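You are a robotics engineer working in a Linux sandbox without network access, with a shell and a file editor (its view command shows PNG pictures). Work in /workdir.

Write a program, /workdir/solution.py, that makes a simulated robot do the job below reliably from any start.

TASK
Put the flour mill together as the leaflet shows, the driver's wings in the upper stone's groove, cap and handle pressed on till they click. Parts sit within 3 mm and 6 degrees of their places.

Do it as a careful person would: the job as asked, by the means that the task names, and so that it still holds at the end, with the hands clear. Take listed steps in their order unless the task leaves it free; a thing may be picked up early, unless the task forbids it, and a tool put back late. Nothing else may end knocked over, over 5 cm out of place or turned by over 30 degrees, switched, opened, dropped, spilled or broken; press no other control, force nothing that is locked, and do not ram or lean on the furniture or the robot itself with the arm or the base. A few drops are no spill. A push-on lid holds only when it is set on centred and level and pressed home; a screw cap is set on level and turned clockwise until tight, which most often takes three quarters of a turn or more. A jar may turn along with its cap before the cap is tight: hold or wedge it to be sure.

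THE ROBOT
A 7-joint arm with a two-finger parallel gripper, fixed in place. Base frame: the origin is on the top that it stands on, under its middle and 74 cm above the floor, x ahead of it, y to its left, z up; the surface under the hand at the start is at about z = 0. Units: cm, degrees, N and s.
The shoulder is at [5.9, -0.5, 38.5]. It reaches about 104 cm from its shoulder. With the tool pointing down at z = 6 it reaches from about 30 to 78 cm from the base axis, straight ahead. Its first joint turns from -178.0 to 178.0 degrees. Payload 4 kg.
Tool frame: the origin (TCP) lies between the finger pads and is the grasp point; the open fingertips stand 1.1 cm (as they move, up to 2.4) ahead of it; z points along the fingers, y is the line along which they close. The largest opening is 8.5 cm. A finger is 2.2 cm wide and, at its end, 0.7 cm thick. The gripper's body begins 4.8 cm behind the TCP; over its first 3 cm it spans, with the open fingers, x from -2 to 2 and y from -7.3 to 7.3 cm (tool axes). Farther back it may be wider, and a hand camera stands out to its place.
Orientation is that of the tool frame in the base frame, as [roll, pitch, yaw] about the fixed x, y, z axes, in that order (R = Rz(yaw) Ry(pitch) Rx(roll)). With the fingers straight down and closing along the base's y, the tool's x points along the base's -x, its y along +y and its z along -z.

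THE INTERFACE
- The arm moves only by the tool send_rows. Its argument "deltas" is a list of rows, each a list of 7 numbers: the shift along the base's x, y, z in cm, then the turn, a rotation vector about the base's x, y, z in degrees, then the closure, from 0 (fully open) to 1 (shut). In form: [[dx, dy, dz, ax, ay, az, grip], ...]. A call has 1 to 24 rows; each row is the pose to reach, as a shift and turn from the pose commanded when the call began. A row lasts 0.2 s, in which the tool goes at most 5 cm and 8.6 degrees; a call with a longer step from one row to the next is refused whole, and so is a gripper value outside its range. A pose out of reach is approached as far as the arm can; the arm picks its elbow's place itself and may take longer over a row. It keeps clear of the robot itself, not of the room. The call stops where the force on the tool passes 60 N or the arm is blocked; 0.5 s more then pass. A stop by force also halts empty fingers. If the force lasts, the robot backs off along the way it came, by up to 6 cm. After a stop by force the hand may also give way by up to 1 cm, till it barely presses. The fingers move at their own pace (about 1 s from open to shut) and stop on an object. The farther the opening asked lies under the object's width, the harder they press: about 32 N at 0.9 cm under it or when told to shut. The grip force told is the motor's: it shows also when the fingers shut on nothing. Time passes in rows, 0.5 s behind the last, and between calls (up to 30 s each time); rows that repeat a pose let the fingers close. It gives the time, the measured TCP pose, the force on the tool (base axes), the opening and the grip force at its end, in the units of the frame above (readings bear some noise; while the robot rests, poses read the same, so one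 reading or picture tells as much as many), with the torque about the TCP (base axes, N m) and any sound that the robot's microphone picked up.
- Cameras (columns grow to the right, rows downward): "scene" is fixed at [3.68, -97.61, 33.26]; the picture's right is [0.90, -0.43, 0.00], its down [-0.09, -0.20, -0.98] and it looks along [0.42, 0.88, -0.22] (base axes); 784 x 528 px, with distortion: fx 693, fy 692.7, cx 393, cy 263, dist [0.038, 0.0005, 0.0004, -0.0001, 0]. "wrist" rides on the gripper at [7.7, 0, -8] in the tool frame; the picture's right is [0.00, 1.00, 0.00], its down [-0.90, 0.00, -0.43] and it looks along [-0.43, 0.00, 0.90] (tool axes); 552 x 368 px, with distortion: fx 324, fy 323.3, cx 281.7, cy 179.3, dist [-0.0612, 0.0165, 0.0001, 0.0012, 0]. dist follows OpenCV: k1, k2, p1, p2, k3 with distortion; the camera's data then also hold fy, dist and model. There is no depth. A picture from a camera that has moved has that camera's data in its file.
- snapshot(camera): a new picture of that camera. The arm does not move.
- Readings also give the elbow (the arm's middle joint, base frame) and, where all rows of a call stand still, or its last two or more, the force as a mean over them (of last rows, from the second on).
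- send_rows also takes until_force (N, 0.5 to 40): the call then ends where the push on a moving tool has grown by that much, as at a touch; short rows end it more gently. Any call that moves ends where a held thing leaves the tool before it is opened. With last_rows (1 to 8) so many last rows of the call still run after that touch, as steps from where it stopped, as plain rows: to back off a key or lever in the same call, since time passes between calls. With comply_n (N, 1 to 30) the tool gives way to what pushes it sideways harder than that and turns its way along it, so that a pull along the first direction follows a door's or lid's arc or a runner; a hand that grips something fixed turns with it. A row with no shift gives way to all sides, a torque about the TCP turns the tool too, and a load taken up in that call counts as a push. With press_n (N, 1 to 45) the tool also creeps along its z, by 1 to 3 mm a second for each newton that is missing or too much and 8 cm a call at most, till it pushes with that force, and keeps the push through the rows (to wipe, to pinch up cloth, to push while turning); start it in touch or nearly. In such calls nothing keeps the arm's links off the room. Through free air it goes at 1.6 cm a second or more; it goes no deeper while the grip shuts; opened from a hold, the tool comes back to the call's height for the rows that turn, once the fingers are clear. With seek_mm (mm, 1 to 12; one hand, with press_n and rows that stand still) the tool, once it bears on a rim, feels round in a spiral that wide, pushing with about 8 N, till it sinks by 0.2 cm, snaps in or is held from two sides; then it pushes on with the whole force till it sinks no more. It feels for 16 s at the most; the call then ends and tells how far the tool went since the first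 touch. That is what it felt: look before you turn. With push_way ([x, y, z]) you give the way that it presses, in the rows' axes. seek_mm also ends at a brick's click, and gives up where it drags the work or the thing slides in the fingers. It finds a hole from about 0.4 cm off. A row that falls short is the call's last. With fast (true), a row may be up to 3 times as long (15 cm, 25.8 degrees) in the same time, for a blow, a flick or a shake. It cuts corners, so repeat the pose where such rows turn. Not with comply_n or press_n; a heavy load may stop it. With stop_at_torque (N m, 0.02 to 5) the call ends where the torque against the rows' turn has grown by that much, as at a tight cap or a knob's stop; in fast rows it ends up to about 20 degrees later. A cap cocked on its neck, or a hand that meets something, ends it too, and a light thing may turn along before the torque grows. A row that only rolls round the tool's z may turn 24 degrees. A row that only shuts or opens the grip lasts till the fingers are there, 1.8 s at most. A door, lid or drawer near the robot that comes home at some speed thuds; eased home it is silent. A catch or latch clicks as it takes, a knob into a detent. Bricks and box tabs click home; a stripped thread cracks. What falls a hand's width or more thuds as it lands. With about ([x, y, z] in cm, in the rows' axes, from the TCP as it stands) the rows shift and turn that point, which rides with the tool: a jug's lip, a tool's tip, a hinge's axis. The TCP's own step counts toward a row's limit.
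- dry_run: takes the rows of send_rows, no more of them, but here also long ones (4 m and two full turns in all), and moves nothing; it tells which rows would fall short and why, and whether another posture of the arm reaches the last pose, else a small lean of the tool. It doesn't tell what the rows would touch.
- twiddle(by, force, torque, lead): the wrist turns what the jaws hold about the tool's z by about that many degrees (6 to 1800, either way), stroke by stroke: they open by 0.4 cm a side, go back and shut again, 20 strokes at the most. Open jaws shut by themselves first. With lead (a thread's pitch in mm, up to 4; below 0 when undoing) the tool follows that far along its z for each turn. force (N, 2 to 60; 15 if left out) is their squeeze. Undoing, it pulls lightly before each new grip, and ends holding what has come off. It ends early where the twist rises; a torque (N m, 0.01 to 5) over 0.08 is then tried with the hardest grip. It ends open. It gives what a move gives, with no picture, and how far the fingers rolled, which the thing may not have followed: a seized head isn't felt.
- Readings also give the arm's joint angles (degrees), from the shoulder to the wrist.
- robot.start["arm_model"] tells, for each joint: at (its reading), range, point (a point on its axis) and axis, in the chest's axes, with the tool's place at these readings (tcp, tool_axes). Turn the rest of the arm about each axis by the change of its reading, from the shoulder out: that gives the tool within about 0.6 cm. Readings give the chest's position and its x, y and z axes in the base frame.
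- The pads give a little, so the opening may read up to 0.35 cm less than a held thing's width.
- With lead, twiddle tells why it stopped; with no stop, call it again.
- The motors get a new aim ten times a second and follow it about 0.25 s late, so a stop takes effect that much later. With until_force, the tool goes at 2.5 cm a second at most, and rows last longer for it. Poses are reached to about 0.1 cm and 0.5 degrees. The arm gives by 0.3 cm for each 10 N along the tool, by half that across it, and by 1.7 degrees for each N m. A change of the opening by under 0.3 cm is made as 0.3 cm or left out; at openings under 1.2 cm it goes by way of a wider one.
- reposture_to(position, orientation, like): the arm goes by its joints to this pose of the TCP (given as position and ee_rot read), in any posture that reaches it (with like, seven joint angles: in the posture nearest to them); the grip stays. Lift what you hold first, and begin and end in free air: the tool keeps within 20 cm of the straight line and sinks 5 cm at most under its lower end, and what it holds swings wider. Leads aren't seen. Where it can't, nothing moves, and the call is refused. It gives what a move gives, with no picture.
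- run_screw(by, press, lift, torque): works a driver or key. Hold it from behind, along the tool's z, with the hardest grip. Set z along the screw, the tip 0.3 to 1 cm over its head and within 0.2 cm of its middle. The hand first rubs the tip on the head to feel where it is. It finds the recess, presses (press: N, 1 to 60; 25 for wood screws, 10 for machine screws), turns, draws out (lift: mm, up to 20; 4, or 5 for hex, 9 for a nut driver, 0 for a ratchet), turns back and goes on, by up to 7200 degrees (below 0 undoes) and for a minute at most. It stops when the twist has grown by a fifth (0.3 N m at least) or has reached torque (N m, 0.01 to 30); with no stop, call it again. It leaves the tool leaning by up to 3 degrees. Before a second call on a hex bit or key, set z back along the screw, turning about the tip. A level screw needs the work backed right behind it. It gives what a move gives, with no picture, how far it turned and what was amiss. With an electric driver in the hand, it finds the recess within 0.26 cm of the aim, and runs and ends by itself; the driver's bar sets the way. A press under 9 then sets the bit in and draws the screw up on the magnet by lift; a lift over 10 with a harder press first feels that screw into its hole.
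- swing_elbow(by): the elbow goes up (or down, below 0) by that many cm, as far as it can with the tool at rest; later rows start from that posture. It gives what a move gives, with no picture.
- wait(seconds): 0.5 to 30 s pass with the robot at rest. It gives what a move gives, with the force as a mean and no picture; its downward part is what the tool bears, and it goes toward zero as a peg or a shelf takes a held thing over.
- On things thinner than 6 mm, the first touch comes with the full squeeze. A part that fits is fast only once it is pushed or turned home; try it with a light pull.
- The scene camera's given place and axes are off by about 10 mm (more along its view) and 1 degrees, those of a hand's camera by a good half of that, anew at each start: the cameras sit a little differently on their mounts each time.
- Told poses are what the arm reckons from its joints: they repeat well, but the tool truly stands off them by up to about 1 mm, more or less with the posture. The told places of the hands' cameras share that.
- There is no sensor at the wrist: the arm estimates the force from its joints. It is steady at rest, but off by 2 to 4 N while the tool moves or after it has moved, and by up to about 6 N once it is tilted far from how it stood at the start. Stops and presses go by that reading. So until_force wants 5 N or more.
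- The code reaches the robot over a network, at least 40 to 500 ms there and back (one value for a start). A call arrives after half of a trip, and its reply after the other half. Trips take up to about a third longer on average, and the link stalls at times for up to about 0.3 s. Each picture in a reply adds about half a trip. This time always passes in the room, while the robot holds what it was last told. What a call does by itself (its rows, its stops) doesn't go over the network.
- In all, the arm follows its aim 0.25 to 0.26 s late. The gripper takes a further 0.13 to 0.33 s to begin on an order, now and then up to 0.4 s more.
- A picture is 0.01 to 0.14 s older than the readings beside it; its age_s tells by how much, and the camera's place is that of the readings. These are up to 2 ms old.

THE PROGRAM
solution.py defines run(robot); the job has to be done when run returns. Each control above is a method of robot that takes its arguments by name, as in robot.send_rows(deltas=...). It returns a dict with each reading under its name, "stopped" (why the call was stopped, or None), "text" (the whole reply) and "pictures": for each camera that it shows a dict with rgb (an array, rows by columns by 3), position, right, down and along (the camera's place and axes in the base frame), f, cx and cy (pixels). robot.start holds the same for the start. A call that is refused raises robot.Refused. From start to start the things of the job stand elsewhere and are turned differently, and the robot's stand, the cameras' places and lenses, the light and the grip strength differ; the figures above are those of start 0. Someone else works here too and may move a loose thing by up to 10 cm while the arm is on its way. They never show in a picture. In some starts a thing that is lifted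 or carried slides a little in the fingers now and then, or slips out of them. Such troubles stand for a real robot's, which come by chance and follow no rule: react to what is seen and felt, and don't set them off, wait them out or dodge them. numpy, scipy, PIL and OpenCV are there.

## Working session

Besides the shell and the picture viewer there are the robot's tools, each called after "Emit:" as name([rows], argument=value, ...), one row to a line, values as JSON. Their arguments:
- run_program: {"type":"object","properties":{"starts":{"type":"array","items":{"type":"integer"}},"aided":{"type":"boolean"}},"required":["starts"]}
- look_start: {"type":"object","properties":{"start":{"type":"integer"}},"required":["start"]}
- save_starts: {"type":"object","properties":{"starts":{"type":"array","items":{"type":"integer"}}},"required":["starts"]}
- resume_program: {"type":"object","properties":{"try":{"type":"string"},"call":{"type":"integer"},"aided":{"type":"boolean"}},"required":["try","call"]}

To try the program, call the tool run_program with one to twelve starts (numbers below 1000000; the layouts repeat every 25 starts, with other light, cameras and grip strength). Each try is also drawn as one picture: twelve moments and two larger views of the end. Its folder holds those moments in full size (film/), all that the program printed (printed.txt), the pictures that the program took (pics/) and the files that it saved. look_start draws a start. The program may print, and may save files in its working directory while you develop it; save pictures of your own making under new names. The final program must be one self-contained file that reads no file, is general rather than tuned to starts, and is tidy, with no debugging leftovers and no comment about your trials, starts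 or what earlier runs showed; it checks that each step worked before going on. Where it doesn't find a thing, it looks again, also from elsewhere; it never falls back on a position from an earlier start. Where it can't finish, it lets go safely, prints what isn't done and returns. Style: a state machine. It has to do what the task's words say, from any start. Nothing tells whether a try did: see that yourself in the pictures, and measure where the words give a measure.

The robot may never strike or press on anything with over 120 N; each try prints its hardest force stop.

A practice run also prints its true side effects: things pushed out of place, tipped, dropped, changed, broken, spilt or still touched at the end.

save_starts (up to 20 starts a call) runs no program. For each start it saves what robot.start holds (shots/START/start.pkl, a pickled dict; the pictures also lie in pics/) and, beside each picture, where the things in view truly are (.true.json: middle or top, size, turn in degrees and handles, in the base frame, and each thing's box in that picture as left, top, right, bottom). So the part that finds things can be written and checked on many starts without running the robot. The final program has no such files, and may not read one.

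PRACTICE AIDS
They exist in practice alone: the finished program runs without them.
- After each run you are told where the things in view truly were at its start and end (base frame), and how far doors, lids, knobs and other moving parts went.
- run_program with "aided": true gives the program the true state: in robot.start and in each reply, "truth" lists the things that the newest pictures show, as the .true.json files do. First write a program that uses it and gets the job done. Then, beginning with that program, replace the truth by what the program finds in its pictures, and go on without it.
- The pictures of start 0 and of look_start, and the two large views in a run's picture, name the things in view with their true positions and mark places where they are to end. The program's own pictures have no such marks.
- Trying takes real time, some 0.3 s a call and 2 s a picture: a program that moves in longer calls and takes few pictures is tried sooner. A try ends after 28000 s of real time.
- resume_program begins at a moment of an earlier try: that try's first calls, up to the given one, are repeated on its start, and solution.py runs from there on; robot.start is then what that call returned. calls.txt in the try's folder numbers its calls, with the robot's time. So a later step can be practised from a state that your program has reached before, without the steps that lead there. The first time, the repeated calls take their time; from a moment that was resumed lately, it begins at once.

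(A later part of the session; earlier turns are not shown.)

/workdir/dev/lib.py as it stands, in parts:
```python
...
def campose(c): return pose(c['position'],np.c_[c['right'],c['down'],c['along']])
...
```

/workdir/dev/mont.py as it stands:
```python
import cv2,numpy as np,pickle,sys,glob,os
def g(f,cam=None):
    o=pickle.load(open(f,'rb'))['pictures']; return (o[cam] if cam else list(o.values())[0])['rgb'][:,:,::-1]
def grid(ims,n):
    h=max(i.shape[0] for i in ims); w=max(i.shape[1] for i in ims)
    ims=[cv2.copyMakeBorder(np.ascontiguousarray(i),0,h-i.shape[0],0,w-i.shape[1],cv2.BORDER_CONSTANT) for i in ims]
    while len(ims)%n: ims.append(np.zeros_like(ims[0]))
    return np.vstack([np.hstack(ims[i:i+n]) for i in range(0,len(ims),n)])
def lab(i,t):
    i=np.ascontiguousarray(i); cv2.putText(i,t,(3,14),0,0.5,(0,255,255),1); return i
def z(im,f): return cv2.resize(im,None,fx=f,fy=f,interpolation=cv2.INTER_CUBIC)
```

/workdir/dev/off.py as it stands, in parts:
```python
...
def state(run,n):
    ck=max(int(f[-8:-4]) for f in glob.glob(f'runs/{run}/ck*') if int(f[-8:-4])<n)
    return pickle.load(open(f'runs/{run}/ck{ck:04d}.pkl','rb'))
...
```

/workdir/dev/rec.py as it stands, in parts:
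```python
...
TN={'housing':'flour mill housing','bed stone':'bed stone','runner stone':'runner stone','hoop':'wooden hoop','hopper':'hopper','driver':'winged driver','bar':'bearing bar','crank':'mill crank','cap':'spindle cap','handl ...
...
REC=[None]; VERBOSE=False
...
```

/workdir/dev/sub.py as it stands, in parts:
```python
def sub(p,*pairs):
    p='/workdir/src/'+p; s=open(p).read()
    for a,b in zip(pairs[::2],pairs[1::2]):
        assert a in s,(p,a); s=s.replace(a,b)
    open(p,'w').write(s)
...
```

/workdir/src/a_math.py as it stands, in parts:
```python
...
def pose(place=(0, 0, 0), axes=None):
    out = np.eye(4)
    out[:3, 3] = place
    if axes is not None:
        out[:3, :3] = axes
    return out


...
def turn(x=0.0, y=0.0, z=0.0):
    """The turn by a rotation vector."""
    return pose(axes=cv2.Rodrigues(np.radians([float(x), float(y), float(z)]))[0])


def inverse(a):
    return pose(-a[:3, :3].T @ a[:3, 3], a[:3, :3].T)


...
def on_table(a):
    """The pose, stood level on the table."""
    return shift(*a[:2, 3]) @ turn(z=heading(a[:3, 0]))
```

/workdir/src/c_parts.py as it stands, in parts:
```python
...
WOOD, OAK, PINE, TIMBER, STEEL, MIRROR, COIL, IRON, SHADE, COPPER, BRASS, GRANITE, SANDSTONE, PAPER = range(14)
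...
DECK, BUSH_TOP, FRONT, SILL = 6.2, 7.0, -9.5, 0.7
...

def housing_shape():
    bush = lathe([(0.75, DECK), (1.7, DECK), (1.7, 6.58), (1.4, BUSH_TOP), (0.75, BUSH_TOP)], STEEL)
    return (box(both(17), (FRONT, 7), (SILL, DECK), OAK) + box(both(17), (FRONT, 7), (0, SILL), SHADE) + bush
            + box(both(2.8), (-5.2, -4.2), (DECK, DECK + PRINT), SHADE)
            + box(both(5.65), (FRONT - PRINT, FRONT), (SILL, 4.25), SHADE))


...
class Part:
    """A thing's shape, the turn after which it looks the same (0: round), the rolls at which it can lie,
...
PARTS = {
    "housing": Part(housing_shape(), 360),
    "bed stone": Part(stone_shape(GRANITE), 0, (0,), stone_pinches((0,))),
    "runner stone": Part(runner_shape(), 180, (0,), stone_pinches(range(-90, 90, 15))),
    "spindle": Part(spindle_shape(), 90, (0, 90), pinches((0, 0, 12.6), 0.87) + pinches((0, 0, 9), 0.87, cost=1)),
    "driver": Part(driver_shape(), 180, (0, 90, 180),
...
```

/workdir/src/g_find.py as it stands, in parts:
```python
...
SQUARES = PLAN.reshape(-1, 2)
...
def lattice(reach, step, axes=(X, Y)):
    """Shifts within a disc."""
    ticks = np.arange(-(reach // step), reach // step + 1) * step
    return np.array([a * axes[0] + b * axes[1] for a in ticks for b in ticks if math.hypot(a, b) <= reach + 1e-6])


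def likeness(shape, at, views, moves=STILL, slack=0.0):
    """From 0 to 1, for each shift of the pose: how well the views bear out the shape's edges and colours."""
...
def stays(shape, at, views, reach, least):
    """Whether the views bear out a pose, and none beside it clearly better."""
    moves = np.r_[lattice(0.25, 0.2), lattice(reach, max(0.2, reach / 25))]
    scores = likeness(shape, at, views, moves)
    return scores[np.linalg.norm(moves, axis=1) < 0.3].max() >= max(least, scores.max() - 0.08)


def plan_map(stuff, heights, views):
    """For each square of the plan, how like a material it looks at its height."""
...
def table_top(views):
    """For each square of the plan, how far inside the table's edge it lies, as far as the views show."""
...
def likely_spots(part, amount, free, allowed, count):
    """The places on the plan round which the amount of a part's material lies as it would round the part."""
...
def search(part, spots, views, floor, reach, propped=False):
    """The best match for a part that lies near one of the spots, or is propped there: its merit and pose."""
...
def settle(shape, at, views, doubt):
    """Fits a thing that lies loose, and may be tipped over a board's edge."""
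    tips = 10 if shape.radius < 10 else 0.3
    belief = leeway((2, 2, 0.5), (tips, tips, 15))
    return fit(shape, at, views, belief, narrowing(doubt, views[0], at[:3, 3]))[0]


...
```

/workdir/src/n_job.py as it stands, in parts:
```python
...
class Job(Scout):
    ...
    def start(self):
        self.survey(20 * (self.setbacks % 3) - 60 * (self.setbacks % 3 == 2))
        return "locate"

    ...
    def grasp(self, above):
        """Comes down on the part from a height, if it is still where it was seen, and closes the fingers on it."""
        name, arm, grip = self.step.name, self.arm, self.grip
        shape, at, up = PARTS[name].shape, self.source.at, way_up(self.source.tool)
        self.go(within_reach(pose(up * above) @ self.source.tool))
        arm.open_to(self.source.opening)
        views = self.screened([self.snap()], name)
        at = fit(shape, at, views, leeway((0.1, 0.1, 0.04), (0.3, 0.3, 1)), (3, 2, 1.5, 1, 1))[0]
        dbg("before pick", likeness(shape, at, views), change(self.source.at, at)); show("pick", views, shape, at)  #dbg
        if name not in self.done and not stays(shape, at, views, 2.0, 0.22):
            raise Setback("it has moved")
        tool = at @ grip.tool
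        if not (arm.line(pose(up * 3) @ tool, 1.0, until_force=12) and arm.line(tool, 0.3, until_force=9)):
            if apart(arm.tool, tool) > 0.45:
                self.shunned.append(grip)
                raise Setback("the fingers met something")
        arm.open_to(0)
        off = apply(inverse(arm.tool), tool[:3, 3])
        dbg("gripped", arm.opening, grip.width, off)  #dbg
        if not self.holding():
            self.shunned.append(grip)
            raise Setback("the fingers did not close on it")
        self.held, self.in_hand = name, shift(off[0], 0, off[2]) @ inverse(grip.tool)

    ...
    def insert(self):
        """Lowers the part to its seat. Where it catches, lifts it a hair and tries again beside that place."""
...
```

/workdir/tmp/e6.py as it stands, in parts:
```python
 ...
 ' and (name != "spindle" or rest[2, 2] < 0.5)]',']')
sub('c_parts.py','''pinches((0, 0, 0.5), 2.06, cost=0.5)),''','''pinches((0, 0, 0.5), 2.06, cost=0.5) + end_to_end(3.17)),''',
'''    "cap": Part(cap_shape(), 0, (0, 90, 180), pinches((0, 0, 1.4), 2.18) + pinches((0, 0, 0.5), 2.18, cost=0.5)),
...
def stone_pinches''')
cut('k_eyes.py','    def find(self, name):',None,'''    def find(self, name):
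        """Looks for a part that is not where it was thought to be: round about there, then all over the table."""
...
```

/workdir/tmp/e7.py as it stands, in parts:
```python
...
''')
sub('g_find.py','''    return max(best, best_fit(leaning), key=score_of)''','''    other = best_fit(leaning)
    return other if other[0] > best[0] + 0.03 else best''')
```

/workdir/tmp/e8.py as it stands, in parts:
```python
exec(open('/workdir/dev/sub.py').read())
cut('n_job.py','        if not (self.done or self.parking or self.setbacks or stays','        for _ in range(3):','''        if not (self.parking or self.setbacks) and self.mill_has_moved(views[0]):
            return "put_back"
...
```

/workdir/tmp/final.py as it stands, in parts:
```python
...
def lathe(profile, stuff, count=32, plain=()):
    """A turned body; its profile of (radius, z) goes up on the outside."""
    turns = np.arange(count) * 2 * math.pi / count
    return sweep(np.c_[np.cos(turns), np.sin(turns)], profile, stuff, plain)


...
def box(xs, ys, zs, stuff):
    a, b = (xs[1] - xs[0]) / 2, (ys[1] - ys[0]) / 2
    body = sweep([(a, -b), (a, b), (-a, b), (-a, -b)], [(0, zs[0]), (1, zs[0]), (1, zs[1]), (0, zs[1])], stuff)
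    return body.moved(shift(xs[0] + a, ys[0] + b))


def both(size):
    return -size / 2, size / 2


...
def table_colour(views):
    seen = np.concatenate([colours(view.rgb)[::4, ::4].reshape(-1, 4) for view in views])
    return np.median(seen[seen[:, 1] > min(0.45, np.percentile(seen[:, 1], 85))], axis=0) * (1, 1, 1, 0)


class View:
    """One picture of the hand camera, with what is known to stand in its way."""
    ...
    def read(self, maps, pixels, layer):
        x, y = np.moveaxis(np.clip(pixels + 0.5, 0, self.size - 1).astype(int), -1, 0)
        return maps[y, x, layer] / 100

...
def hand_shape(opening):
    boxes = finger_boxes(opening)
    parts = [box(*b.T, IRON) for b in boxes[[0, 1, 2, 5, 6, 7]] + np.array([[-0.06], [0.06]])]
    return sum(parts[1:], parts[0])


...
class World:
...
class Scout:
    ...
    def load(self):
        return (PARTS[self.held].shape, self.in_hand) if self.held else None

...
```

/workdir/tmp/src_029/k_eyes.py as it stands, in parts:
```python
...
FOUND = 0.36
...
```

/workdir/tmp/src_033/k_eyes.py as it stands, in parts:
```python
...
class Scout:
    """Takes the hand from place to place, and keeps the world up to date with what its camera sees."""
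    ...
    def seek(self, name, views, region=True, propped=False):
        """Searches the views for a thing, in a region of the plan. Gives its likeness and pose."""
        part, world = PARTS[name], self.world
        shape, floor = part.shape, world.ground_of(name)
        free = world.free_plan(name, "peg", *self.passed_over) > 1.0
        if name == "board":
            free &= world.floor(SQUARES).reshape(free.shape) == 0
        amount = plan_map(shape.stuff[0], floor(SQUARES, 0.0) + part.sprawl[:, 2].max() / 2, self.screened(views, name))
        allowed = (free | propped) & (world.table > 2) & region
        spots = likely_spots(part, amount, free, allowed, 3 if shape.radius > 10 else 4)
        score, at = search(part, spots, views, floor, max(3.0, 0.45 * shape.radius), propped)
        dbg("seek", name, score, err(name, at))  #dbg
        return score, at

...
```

```bash
cd /workdir && for f in runs/0{28,29,30,31,33}_start*/log.txt; do awk -v R=$(basename $(dirname $f)) '/^== /{st=$0} /^  \[[0-9]+\]/{ if ($0 ~ /left the tool|leaves|slip|thud/) print R, st, substr($0,1,330)}' $f; done | sed 's/  */ /g; s/q=\[[^]]*\]//; s/F=\[[^]]*\]//' | cut -c1-260
```

```text
028_start0 == carry spring [265] 24x[-9.91,-9.17,5.37,-28.16,-4.55,51.78,1.0] p=[80.98,6.45,12.1]  w=0.0  stopped in row 12: the held thing left the tool; the commanded pose is now the measured one ['stopped in row 12: the held thing left the tool; the command
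028_start0 == carry handle [602] 24x[-15.33,-6.27,9.47,-42.1,38.61,67.93,1.0] p=[81.43,2.7,13.0]  w=0.0  stopped in row 13: the held thing left the tool; the commanded pose is now the measured one ['stopped in row 13: the held thing left the tool; the commande
028_start5 == pick cap [543] 10x[0.0,-0.0,6.0,0.0,0.0,0.0,1.0] p=[34.43,41.66,10.1]  w=0.0  stopped in row 10: the held thing left the tool; the commanded pose is now the measured one ['stopped in row 10: the held thing left the tool; the commanded pose is now
029_start0 == plan spindle [103] 4x[-5.23,-7.69,1.87,-0.04,-0.0,-1.46,0.72] p=[56.18,-5.98,25.32]  w=2.4  ['heard: thud']
029_start10 == plan driver [100] 4x[0.85,8.38,5.96,-0.01,-0.03,-2.31,0.55] p=[68.17,10.36,19.69]  w=3.84  ['heard: thud']
029_start10 == plan spring [214] 4x[-3.8,3.38,3.45,0.26,1.16,-14.33,0.58] p=[76.9,13.32,18.17]  w=3.6  ['heard: thud']
029_start10 == plan hoop [357] 3x[0.0,0.0,0.0,0.0,0.0,0.0,1.0] p=[50.29,-10.58,23.64]  w=0.0  ['mean force: [0.06,0.21,2.23]','heard: thud']
029_start2 == plan spring [100] 4x[-1.15,1.33,1.69,2.2,2.44,-20.86,0.58] p=[70.89,16.08,21.55]  w=3.6  ['heard: thud']
029_start2 == plan spring [157] 24x[3.37,3.36,9.8,4.5,-2.44,-91.62,1.0] p=[77.65,19.05,16.6]  w=0.0  stopped in row 18: the held thing left the tool; the commanded pose is now the measured one ['heard: thud','stopped in row 18: the held thing left the tool; th
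029_start2 == plan bar [374] 4x[-0.66,2.9,1.93,0.0,0.01,-21.86,0.57] p=[71.93,7.76,17.77]  w=3.67  ['heard: thud']
029_start2 == plan cap [615] 4x[-5.4,4.08,4.48,0.14,0.61,20.68,0.57] p=[76.07,13.83,19.25]  w=3.67  ['heard: thud']
029_start2 == plan bed stone [890] 4x[0.64,0.76,0.0,1.05,1.03,-7.99,0.4] p=[47.4,-26.62,14.12]  w=5.04  ['heard: thud']
029_start4 == carry cap [619] 24x[25.69,-15.28,11.11,1.35,-0.05,37.7,1.0] p=[48.26,26.36,18.69]  w=0.0  stopped in row 15: the held thing left the tool; the commanded pose is now the measured one ['heard: thud','stopped in row 15: the held thing left the tool;
029_start4 == pick cap [646] 10x[-0.11,0.18,6.0,0.0,0.0,0.0,1.0] p=[48.52,24.32,7.53]  w=0.0  stopped in row 6: the held thing left the tool; the commanded pose is now the measured one ['stopped in row 6: the held thing left the tool; the commanded pose is now
029_start5 == plan spring [103] 4x[-0.54,-1.95,2.72,0.96,-0.79,21.05,0.58] p=[24.43,30.05,19.29]  w=3.61  ['heard: thud']
029_start5 == plan hoop [275] 4x[-3.19,3.7,3.83,1.03,-3.87,-11.38,0.74] p=[55.55,13.13,26.19]  w=2.2  ['heard: thud']
029_start5 == plan hopper [338] 4x[1.5,-0.75,2.06,-0.03,0.03,-27.1,0.77] p=[44.97,18.22,21.13]  w=1.87  ['heard: thud']
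029_start7 == plan driver [104] 4x[-7.3,0.91,5.63,0.03,0.05,0.06,0.55] p=[33.37,26.51,17.35]  w=3.81  ['heard: thud']
029_start7 == plan spring [214] 4x[-1.02,-1.82,3.15,0.05,0.02,26.57,0.58] p=[25.37,29.32,18.99]  w=3.55  ['heard: thud']
029_start7 == plan bar [593] 11x[0.0,0.0,6.0,0.0,0.0,0.0,1.0] p=[49.34,32.74,8.53]  w=0.0  stopped in row 9: the held thing left the tool; the commanded pose is now the measured one ['hardest press of base,trunk or arm so far: 49 N','stopped in row 9: the held
029_start8 == plan hoop [183] 4x[-2.29,3.32,2.02,-2.05,-0.01,-17.08,0.74] p=[67.99,-0.44,24.4]  w=2.21  ['heard: thud']
029_start8 == plan hopper [263] 11x[-0.0,-0.0,6.0,0.0,0.0,0.0,1.0] p=[42.45,17.19,9.43]  w=0.0  stopped in row 5: the held thing left the tool; the commanded pose is now the measured one ['stopped in row 5: the held thing left the tool; the commanded pose is n
031_start1 == carry bed stone [106] 2x[0.0,0.0,3.0,0.0,-0.0,-0.0,1.0] p=[44.37,-30.28,13.56]  w=1.89  stopped in row 2: the held thing left the tool; the commanded pose is now the measured one ['stopped in row 2: the held thing left the tool; the commanded pos
031_start1 == carry crank [558] 23x[-21.83,-30.56,-0.85,-7.22,2.75,23.2,1.0] p=[82.49,-10.77,9.76]  w=0.0  stopped in row 8: the held thing left the tool; the commanded pose is now the measured one ['stopped in row 8: the held thing left the tool; the commande
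031_start1 == pick crank [952] 11x[1.69,-0.03,5.76,0.0,0.0,0.0,1.0] p=[19.64,-50.81,6.4]  w=0.0  stopped in row 6: the held thing left the tool; the commanded pose is now the measured one ['stopped in row 6: the held thing left the tool; the commanded pose is 
031_start1 == carry handle [1109] 14x[-8.24,-3.46,5.27,-0.24,6.32,45.28,1.0] p=[72.93,-0.26,16.27]  w=0.0  stopped in row 13: the held thing left the tool; the commanded pose is now the measured one ['heard: thud','stopped in row 13: the held thing left the to
031_start12 == pick spindle [212] 10x[-0.02,0.02,6.0,0.0,0.0,0.0,1.0] p=[22.97,25.2,19.66]  w=0.0  stopped in row 10: the held thing left the tool; the commanded pose is now the measured one ['stopped in row 10: the held thing left the tool; the commanded pose
031_start12 == carry crank [567] 16x[10.71,-6.76,5.32,0.02,0.0,32.21,1.0] p=[33.98,31.71,13.31]  w=0.0  stopped in row 10: the held thing left the tool; the commanded pose is now the measured one ['heard: thud','stopped in row 10: the held thing left the tool;
031_start12 == carry handle [699] 22x[2.43,-10.59,5.72,-25.64,34.56,35.18,1.0] p=[45.7,26.62,19.99]  w=0.0  stopped in row 15: the held thing left the tool; the commanded pose is now the measured one ['heard: thud','stopped in row 15: the held thing left the t
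031_start2 == pick cap [575] 10x[0.0,0.0,6.0,0.0,0.0,0.0,1.0] p=[86.92,4.8,7.08]  w=0.0  stopped in row 6: the held thing left the tool; the commanded pose is now the measured one ['stopped in row 6: the held thing left the tool; the commanded pose is now the 
031_start2 == carry handle [650] 21x[1.84,-8.08,7.23,26.01,42.11,-52.38,1.0] p=[72.42,2.57,18.44]  w=0.0  stopped in row 14: the held thing left the tool; the commanded pose is now the measured one ['heard: thud','stopped in row 14: the held thing left the too
031_start4 == carry runner stone [179] 2x[0.0,0.0,3.0,0.0,0.0,-0.0,1.0] p=[61.74,-38.73,12.01]  w=0.13  stopped in row 2: the held thing left the tool; the commanded pose is now the measured one ['stopped in row 2: the held thing left the tool; the commanded p
031_start4 == carry runner stone [206] 2x[-0.0,0.0,3.0,0.0,0.0,0.0,1.0] p=[60.99,-36.03,12.07]  w=0.07  stopped in row 2: the held thing left the tool; the commanded pose is now the measured one ['stopped in row 2: the held thing left the tool; the commanded p
031_start4 == carry runner stone [232] 5x[0.0,0.0,9.0,0.0,0.0,0.0,1.0] p=[60.66,-35.01,17.19]  w=0.0  stopped in row 5: the held thing left the tool; the commanded pose is now the measured one ['stopped in row 5: the held thing left the tool; the commanded pos
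031_start4 == pick crank [629] 11x[0.0,0.0,6.0,0.0,0.0,0.0,1.0] p=[38.95,29.01,7.84]  w=0.0  stopped in row 7: the held thing left the tool; the commanded pose is now the measured one ['stopped in row 7: the held thing left the tool; the commanded pose is now 
031_start4 == carry drawer [814] 16x[8.86,9.17,0.0,-7.58,0.81,61.92,1.0] p=[73.04,-2.25,15.75]  w=2.32  stopped in row 13: the held thing left the tool; the commanded pose is now the measured one ['heard: thud','stopped in row 13: the held thing left the tool;
031_start6 == pick driver [266] 11x[0.0,0.0,6.0,0.0,0.0,0.0,1.0] p=[42.41,18.59,7.02]  w=0.0  stopped in row 5: the held thing left the tool; the commanded pose is now the measured one ['stopped in row 5: the held thing left the tool; the commanded pose is now
031_start7 == pick runner stone [144] 10x[-0.15,0.24,5.99,0.0,0.0,0.0,1.0] p=[86.12,0.8,7.15]  w=0.0  stopped in row 5: the held thing left the tool; the commanded pose is now the measured one ['stopped in row 5: the held thing left the tool; the commanded pos
031_start7 == pick runner stone [170] 10x[-0.12,0.17,6.0,0.0,0.0,0.0,1.0] p=[87.24,-0.04,7.15]  w=0.0  stopped in row 5: the held thing left the tool; the commanded pose is now the measured one ['stopped in row 5: the held thing left the tool; the commanded po
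031_start7 == pick runner stone [195] 10x[-0.06,0.08,6.0,0.0,0.0,0.0,1.0] p=[88.02,-0.79,7.56]  w=0.0  stopped in row 6: the held thing left the tool; the commanded pose is now the measured one ['stopped in row 6: the held thing left the tool; the commanded po
031_start8 == carry cap [597] 21x[11.94,-31.72,15.9,0.04,-0.03,-62.67,1.0] p=[56.69,15.53,21.77]  w=0.0  stopped in row 14: the held thing left the tool; the commanded pose is now the measured one ['heard: thud,thud','stopped in row 14: the held thing left the
031_start8 == carry handle [789] 20x[3.17,-4.67,4.67,-29.24,8.44,46.14,1.0] p=[45.56,26.33,15.87]  w=0.0  stopped in row 12: the held thing left the tool; the commanded pose is now the measured one ['heard: thud','stopped in row 12: the held thing left the too
031_start9 == pick hoop [375] 11x[-0.0,0.0,6.0,0.0,0.0,0.0,1.0] p=[69.58,-16.44,11.33]  w=0.0  stopped in row 9: the held thing left the tool; the commanded pose is now the measured one ['stopped in row 9: the held thing left the tool; the commanded pose is no
033_start13 == release bar [575] 3x[0.0,0.0,0.0,0.0,-0.0,-0.0,0.65] p=[55.64,-2.88,18.71]  w=3.04  ['mean force: [1.92,-1.47,-0.09]','heard: thud']
033_start14 == carry spring [321] 24x[25.83,-24.56,15.82,0.02,-0.04,-98.28,1.0] p=[33.95,28.17,12.92]  w=0.0  stopped in row 7: the held thing left the tool; the commanded pose is now the measured one ['stopped in row 7: the held thing left the tool; the comma
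033_start18 == carry cap [567] 18x[6.5,-11.9,5.63,8.56,-14.19,-59.42,1.0] p=[46.59,38.83,12.18]  w=0.0  stopped in row 10: the held thing left the tool; the commanded pose is now the measured one ['stopped in row 10: the held thing left the tool; the commanded
033_start18 == recover cap [568] 3x[0.0,0.0,0.0,0.0,0.0,0.0,0.65] p=[46.59,38.81,12.17]  w=3.0  ['mean force: [-2.23,1.4,1.14]','heard: thud,thud']
033_start19 == carry spindle [197] 24x[-15.44,-33.17,6.97,-0.12,0.14,-1.21,1.0] p=[53.98,4.11,24.14]  w=0.0  stopped in row 14: the held thing left the tool; the commanded pose is now the measured one ['heard: thud','stopped in row 14: the held thing left the 
033_start20 == pick bar [505] 11x[-0.03,-0.06,6.0,0.0,0.0,0.0,1.0] p=[49.97,26.97,5.85]  w=0.0  stopped in row 6: the held thing left the tool; the commanded pose is now the measured one ['stopped in row 6: the held thing left the tool; the commanded pose is n
033_start20 == carry handle [687] 8x[0.0,0.0,15.0,-0.0,-0.0,-0.0,1.0] p=[39.41,37.73,18.69]  w=0.0  stopped in row 5: the held thing left the tool; the commanded pose is now the measured one ['stopped in row 5: the held thing left the tool; the commanded pose 
```

```bash
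cd /workdir && python - <<'E'
import sys; sys.path.insert(0,'dev')
from sub import *
sub('g_find.py','max(0.2, reach / 25)','reach / 33')
sub('n_job.py','stays(shape, at, views, 2.0, 0.22)','stays(shape, at, views, 10.0, 0.22)')
E
ls runs/033_start16/s*.pkl | head -8; dev/lg.sh 033_start16 | head -20; python dev/pics.py 033_start16 $(ls runs/033_start16/s*.pkl | head -6 | sed 's/.*s0*\([0-9]*\).pkl/\1/' | paste -sd,) 3 1
```

```text
runs/033_start16/s0007.pkl
runs/033_start16/s0010.pkl
runs/033_start16/s0013.pkl
runs/033_start16/s0016.pkl
runs/033_start16/s0019.pkl
runs/033_start16/s0022.pkl
runs/033_start16/s0027.pkl
runs/033_start16/s0030.pkl
== start bed stone
seek housing 0.15 at [59.8 -19.84 3.57] yaw -150.8 tilt 0.0
!! setback start the housing is not to be seen
== recover bed stone
== start bed stone
seek housing 0.19 at [7.99 -13.55 3.3] yaw 65.5 tilt 0.0
!! setback start the housing is not to be seen
== recover bed stone
== start bed stone
seek housing 0.22 at [11.93 -44.95 3.29] yaw 42.9 tilt 0.1
!! setback start the housing is not to be seen
== recover bed stone
== start bed stone
seek housing 0.2 at [9.59 -42.55 3.07] yaw -137.1 tilt 0.0
!! setback start the housing is not to be seen
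== recover bed stone
== start bed stone
seek housing 0.19 at [11.75 -44.39 3.2] yaw -46.9 tilt 0.0
!! setback start the housing is not to be seen
== recover bed stone
```

View /workdir/tmp/m.png

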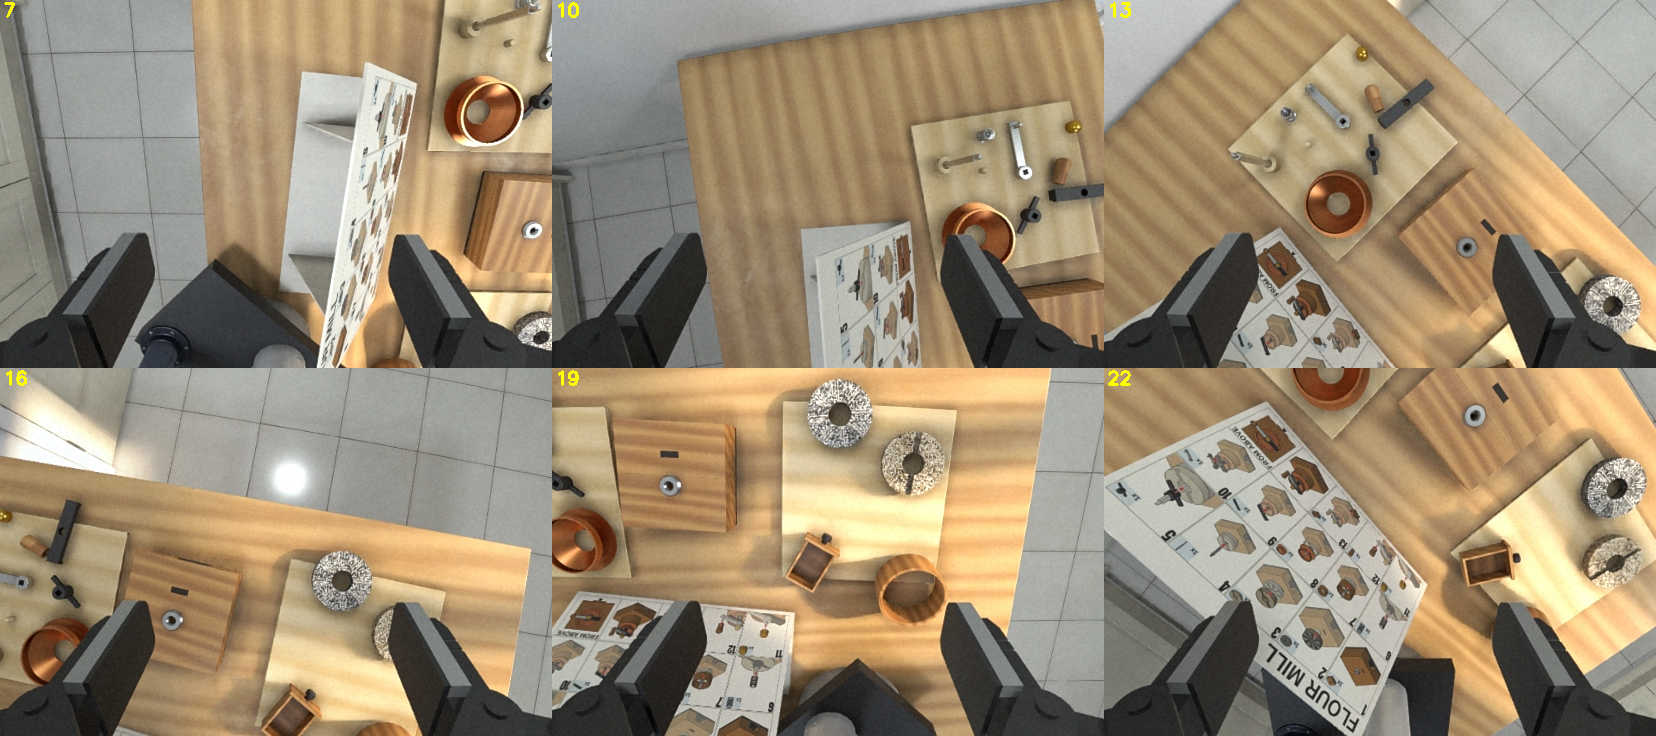

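Emit:
save_starts(starts=[13,16,18,19,24,25,26,27,28,29,30,31,32,33,34,35,36,37,38,39])

```text
shots/13: start.pkl, pics/000_scene.true.json, pics/000_wrist.true.json
shots/16: start.pkl, pics/000_scene.true.json, pics/000_wrist.true.json
shots/18: start.pkl, pics/000_scene.true.json, pics/000_wrist.true.json
shots/19: start.pkl, pics/000_scene.true.json, pics/000_wrist.true.json
shots/24: start.pkl, pics/000_scene.true.json, pics/000_wrist.true.json
shots/25: start.pkl, pics/000_scene.true.json, pics/000_wrist.true.json
shots/26: start.pkl, pics/000_scene.true.json, pics/000_wrist.true.json
shots/27: start.pkl, pics/000_scene.true.json, pics/000_wrist.true.json
shots/28: start.pkl, pics/000_scene.true.json, pics/000_wrist.true.json
shots/29: start.pkl, pics/000_scene.true.json, pics/000_wrist.true.json
shots/30: start.pkl, pics/000_scene.true.json, pics/000_wrist.true.json
shots/31: start.pkl, pics/000_scene.true.json, pics/000_wrist.true.json
shots/32: start.pkl, pics/000_scene.true.json, pics/000_wrist.true.json
shots/33: start.pkl, pics/000_scene.true.json, pics/000_wrist.true.json
shots/34: start.pkl, pics/000_scene.true.json, pics/000_wrist.true.json
shots/35: start.pkl, pics/000_scene.true.json, pics/000_wrist.true.json
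shots/36: start.pkl, pics/000_scene.true.json, pics/000_wrist.true.json
shots/37: start.pkl, pics/000_scene.true.json, pics/000_wrist.true.json
shots/38: start.pkl, pics/000_scene.true.json, pics/000_wrist.true.json
shots/39: start.pkl, pics/000_scene.true.json, pics/000_wrist.true.json
```

Emit:
save_starts(starts=[40,41,42,43,44,45,46,47,48,49,50,51,52,53,54,55,56,57,58,59])

```text
shots/40: start.pkl, pics/000_scene.true.json, pics/000_wrist.true.json
shots/41: start.pkl, pics/000_scene.true.json, pics/000_wrist.true.json
shots/42: start.pkl, pics/000_scene.true.json, pics/000_wrist.true.json
shots/43: start.pkl, pics/000_scene.true.json, pics/000_wrist.true.json
shots/44: start.pkl, pics/000_scene.true.json, pics/000_wrist.true.json
shots/45: start.pkl, pics/000_scene.true.json, pics/000_wrist.true.json
shots/46: start.pkl, pics/000_scene.true.json, pics/000_wrist.true.json
shots/47: start.pkl, pics/000_scene.true.json, pics/000_wrist.true.json
shots/48: start.pkl, pics/000_scene.true.json, pics/000_wrist.true.json
shots/49: start.pkl, pics/000_scene.true.json, pics/000_wrist.true.json
shots/50: start.pkl, pics/000_scene.true.json, pics/000_wrist.true.json
shots/51: start.pkl, pics/000_scene.true.json, pics/000_wrist.true.json
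shots/52: start.pkl, pics/000_scene.true.json, pics/000_wrist.true.json
shots/53: start.pkl, pics/000_scene.true.json, pics/000_wrist.true.json
shots/54: start.pkl, pics/000_scene.true.json, pics/000_wrist.true.json
shots/55: start.pkl, pics/000_scene.true.json, pics/000_wrist.true.json
start 56: the simulator could not run this start; take another
shots/57: start.pkl, pics/000_scene.true.json, pics/000_wrist.true.json
shots/58: start.pkl, pics/000_scene.true.json, pics/000_wrist.true.json
shots/59: start.pkl, pics/000_scene.true.json, pics/000_wrist.true.json
```

```bash
cd /workdir && cat > dev/t41.py <<'E'
import sys; sys.path.insert(0,'dev')
from mont import *
import json
ns=[int(x) for x in sys.argv[1:]]
ims=[]
for n in ns:
    if not os.path.exists(f'shots/{n}/start.pkl'): continue
    im=g(f'shots/{n}/start.pkl','wrist'); ims.append(lab(cv2.resize(np.ascontiguousarray(im),None,fx=0.48,fy=0.48,interpolation=cv2.INTER_AREA),str(n)))
cv2.imwrite('tmp/m.png',grid(ims,6))
E
python dev/t41.py 16 24 $(seq 25 59); python - <<'E'
import json,glob
for n in list(range(0,13))+[13,16,18,19,24]+list(range(25,60)):
    T={}
    for f in glob.glob(f'/workdir/shots/{n}/pics/*.true.json'):
        d=json.load(open(f)); d=d if isinstance(d,list) else d.get('things',d)
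        for t in d: T[t['name']]=t
    h=T.get('flour mill housing')
    if h and (n>=25): print(n,[round(x) for x in h['centre'][:2]],round(h['yaw']),end=' | ')
E
```

```text
25 [52, -12] 39 | 26 [50, -11] 40 | 27 [54, -12] 49 | 28 [56, 6] 135 | 29 [57, 8] 132 | 30 [53, 11] 137 | 31 [54, 3] 135 | 32 [53, 11] 131 | 33 [58, 8] 137 | 34 [51, 10] 138 | 35 [52, -9] 44 | 36 [52, -11] 45 | 37 [53, 7] 133 | 38 [55, -6] 47 | 39 [56, 6] 137 | 40 [51, -11] 48 | 41 [55, -14] 42 | 42 [54, 3] 135 | 43 [53, 10] 127 | 44 [46, -8] 46 | 45 [46, 10] 147 | 46 [52, 10] 126 | 47 [56, 3] 137 | 48 [54, 10] 135 | 49 [40, 40] -180 | 50 [52, -12] 39 | 51 [50, -11] 40 | 52 [54, -12] 49 | 53 [56, 6] 135 | 54 [57, 8] 132 | 55 [53, 11] 137 | 57 [53, 11] 131 | 58 [58, 8] 137 | 59 [51, 10] 138 | 
```

View /workdir/tmp/m.png

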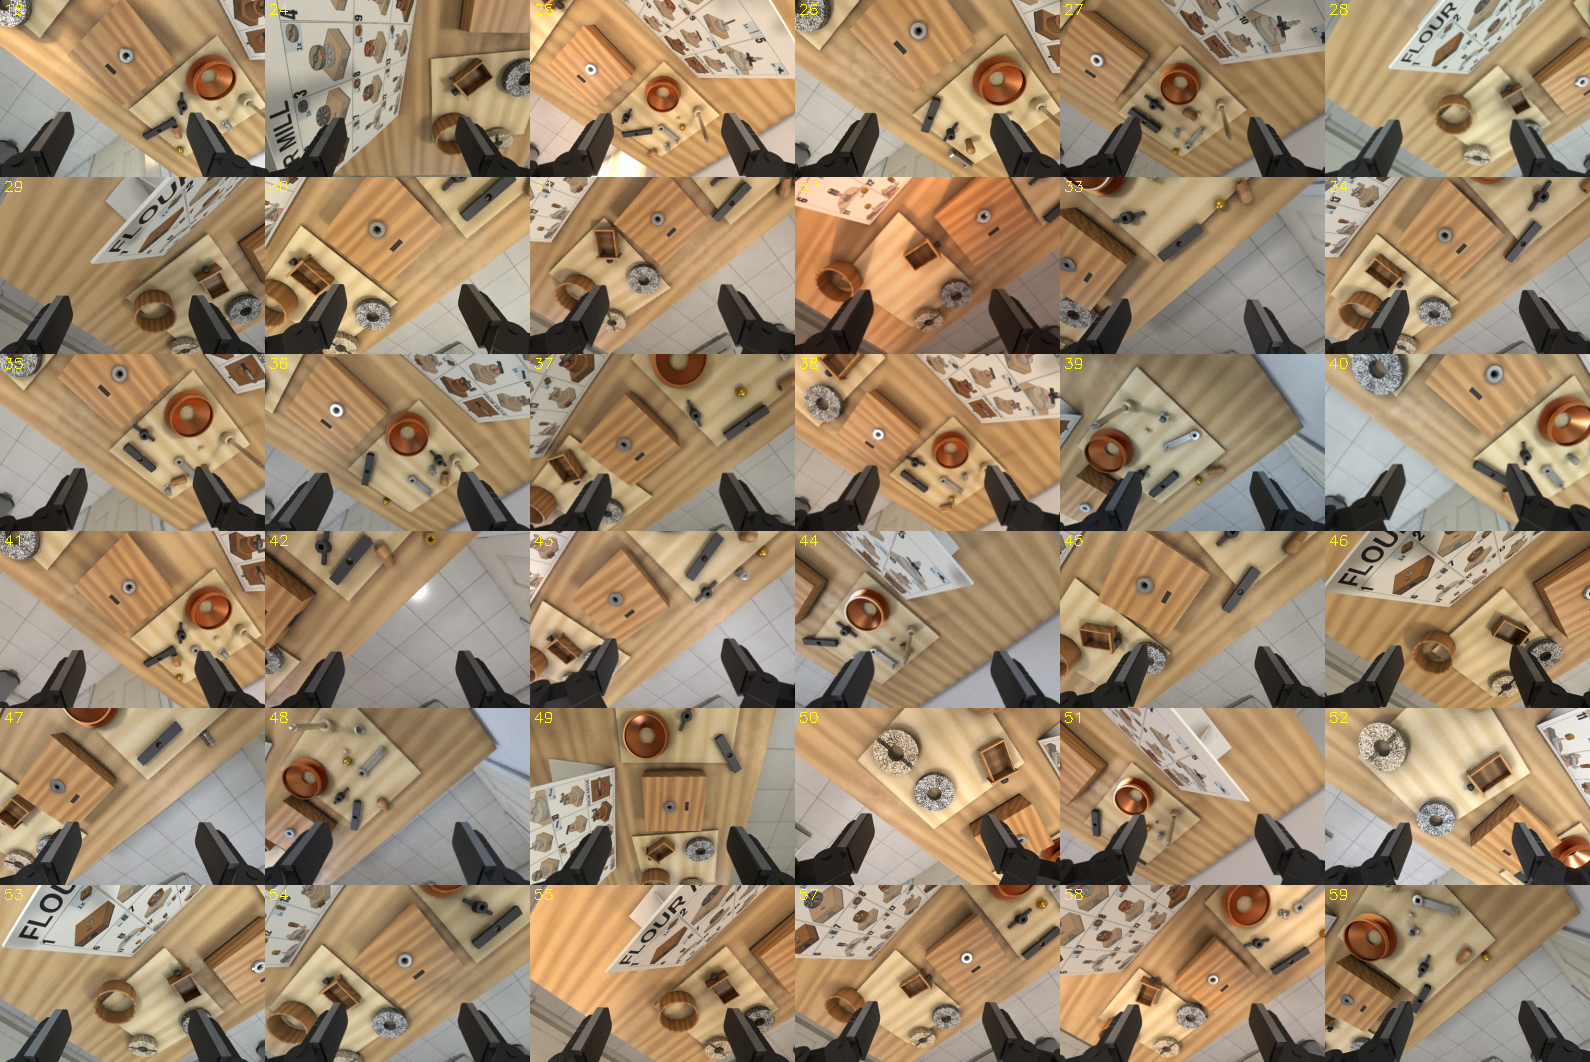

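```bash
cd /workdir && cat >> dev/off.py <<'E'
def truth_of(n):
    T={}
    for k in (n,n%25,n%25+25):
        for f in glob.glob(f'shots/{k}/pics/*.true.json'):
            d=json.load(open(f)); d=d if isinstance(d,list) else d['things']
            for t in d: T.setdefault(t['name'],t)
    return T
def first_views(run,count=6):
    st,d,w,a,T=state(run,1); vs=[]
    for f in sorted(glob.glob(f'runs/{run}/s0*.pkl'))[:count]:
        D=pickle.load(open(f,'rb')); c=D['pictures']['wrist']; v=View(c,campose(c)@inverse(a['told_mount']),a['told_mount'],None); v.hand=(hand_shape(D['grip_width']),v.tool); v.screens=[v.hand]; vs.append(v)
    t=table_colour(vs)
    for v in vs: v.table=t
    return vs
def true_pose(name,T):
    t=T[TN[name]]; return pose(t['centre'])@turn(z=t['yaw'])@pose(-PARTS[name].shape.middle)
E
cat > dev/t42.py <<'E'
exec(open('dev/off.py').read())
vs=first_views('033_start16'); T=truth_of(16); print(vs[0].table)
at=on_table(true_pose('housing',T)); sh=PARTS['housing'].shape
mv=lattice(3,0.3); s=likeness(sh,at,vs,mv,0.4); print(s.max(),mv[s.argmax()])
a=settle(sh,pose(mv[s.argmax()])@at,vs,0.7); print(likeness(sh,a,vs))
ims=[]
for st,h in ((OAK,3),(MIRROR,6.7),(STEEL,6.7),(TIMBER,0),(PINE,0.5)):
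    m=plan_map(st,h,vs); im=cv2.cvtColor((m*255).astype(np.uint8),cv2.COLOR_GRAY2BGR)[30:140,30:170]; im=cv2.resize(im,None,fx=3,fy=3,interpolation=0); cv2.circle(im,(int((at[1,3]+70)*3+1),int((at[0,3]+10)*3+1)),26,(0,0,255),1); ims.append(lab(im,str(st)))
cv2.imwrite('tmp/m.png',grid(ims,3))
E
python dev/t42.py
```

```text
[ 4.95  0.53 -0.14 -0.  ]
0.49029681597152797 [0.6 0.  0. ]
[0.51]
```

View /workdir/tmp/m.png

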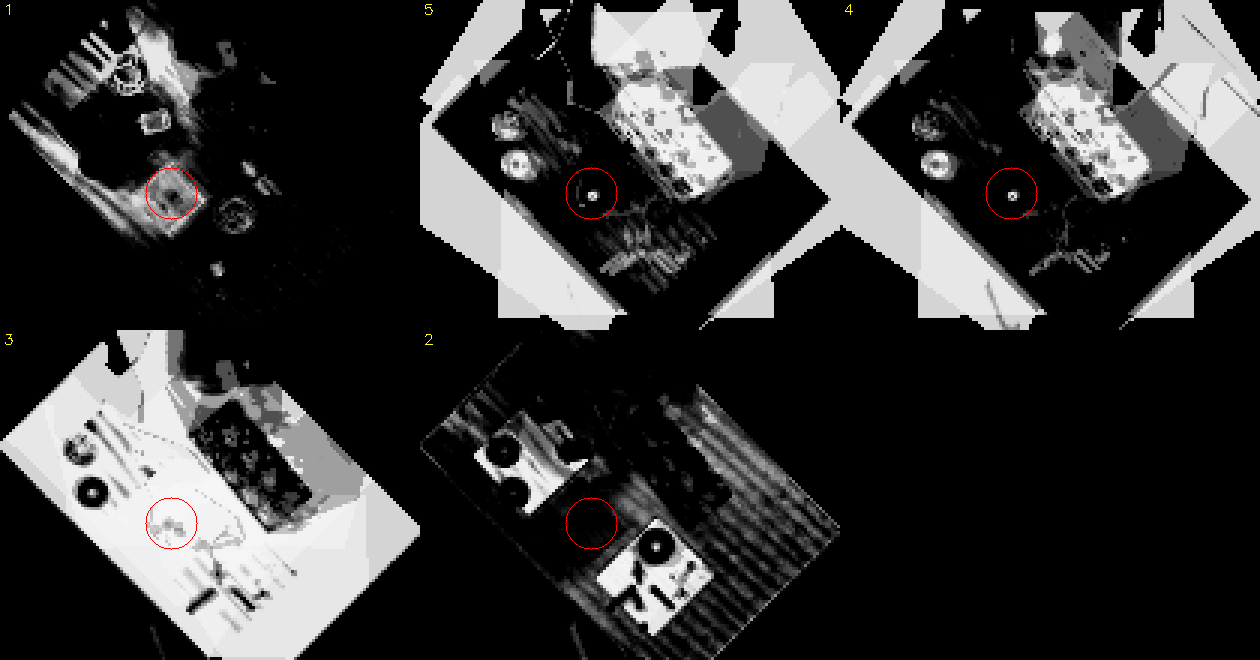

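```bash
cd /workdir && python - <<'E'
import sys; sys.path.insert(0,'dev')
from sub import *
sub('c_parts.py','''def housing_shape():
    bush = lathe([(0.75, DECK), (1.7, DECK), (1.7, 6.58), (1.4, BUSH_TOP), (0.75, BUSH_TOP)], STEEL)
    return (box(both(17), (FRONT, 7), (SILL, DECK), OAK) + box(both(17), (FRONT, 7), (0, SILL), SHADE) + bush
''','''def bush_shape():
    return lathe([(0.75, DECK), (1.7, DECK), (1.7, 6.58), (1.4, BUSH_TOP), (0.75, BUSH_TOP)], STEEL)


def housing_shape():
    return (box(both(17), (FRONT, 7), (SILL, DECK), OAK) + box(both(17), (FRONT, 7), (0, SILL), SHADE) + bush_shape()
''')
sub('k_eyes.py','''        spots = likely_spots(part, amount, free, allowed, 3 if shape.radius > 10 else 4)
        score, at = search(part, spots, views, floor, max(3.0, 0.45 * shape.radius), propped)
''','''        spots, reach = likely_spots(part, amount, free, allowed, 4), max(3.0, 0.45 * shape.radius)
        if name == "housing":
            spots += likely_spots(Part(bush_shape(), 0), plan_map(STEEL, BUSH_TOP, views), free, allowed, 4)
        score, at = search(part, spots, views, floor, reach, propped)
        if score < FOUND and shape.radius > 10:
            everywhere = SQUARES[(SQUARES % int(1.4 * reach) == 0).all(1) & allowed.ravel()]
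            score, at = max((score, at), search(part, everywhere, views, floor, reach), key=score_of)
''')
E
cat > dev/t43.py <<'E'
exec(open('dev/off.py').read())
import time
for run in sys.argv[1:]:
    vs=first_views(run); T=truth_of(int(run.split('start')[1]))
    W=World(); S=Scout.__new__(Scout); S.world=W; S.held=None; S.passed_over=(); W.table=table_top(vs)
    class F: truth=T; log=sys.stdout; n=0
    REC[0]=F; t=time.time(); print(run,end=' ')
    s,at=S.seek('housing',vs); W.at['housing']=at
    if os.environ.get('X'):
        ls=likely_spots; likely_spots=lambda *a: []
        del W.at['housing']; t=time.time(); s,at=S.seek('housing',vs); print('exhaustive',time.time()-t); W.at['housing']=at
        t=time.time(); s,at=S.seek('leaflet',vs); print('exhaustive',time.time()-t); W.at['leaflet']=at
        t=time.time(); s,at=S.seek('board',vs); print('exhaustive',time.time()-t); likely_spots=ls
E
X=1 python dev/t43.py 033_start16 033_start24
```

```text
033_start16 seek housing 0.51 at [ 55.81 -13.92   3.12] yaw 41.8 tilt 0.1 ERR [ 0.81  0.08 -0.38] y-0.2 t0 ***
seek housing 0.51 at [ 55.82 -13.94   3.12] yaw 41.8 tilt 0.1 ERR [ 0.82  0.06 -0.38] y-0.2 t0 ***
exhaustive 71.36046075820923
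seek leaflet 0.62 at [34.51 12.84 12.75] yaw 39.7 tilt 0.5 ERR [ 0.31  0.54 -0.55] y-0.3 t1 ***
exhaustive 16.58063244819641
seek board 0.51 at [71.61  7.94  0.06] yaw 44.7 tilt 0.2 ERR [0.51 0.54 0.  ] y-0.3 t0 ***
exhaustive 12.327062129974365
033_start24 seek housing 0.58 at [39.63 39.89  3.48] yaw -179.3 tilt 0.0 ERR [-0.37  0.19 -0.02] y0.7 t0
seek housing 0.58 at [39.63 39.89  3.47] yaw -179.3 tilt 0.0 ERR [-0.37  0.19 -0.03] y0.7 t0
exhaustive 58.905545473098755
seek leaflet 0.73 at [49.97 11.03 13.78] yaw 172.2 tilt 0.0 ERR [-0.13  0.43  0.48] y0.2 t0 ***
exhaustive 12.622879981994629
seek board 0.41 at [14.83 40.33  0.44] yaw 0.2 tilt 0.1 ERR [-0.47  0.13  0.  ] y0.2 t0
exhaustive 9.052531480789185
```

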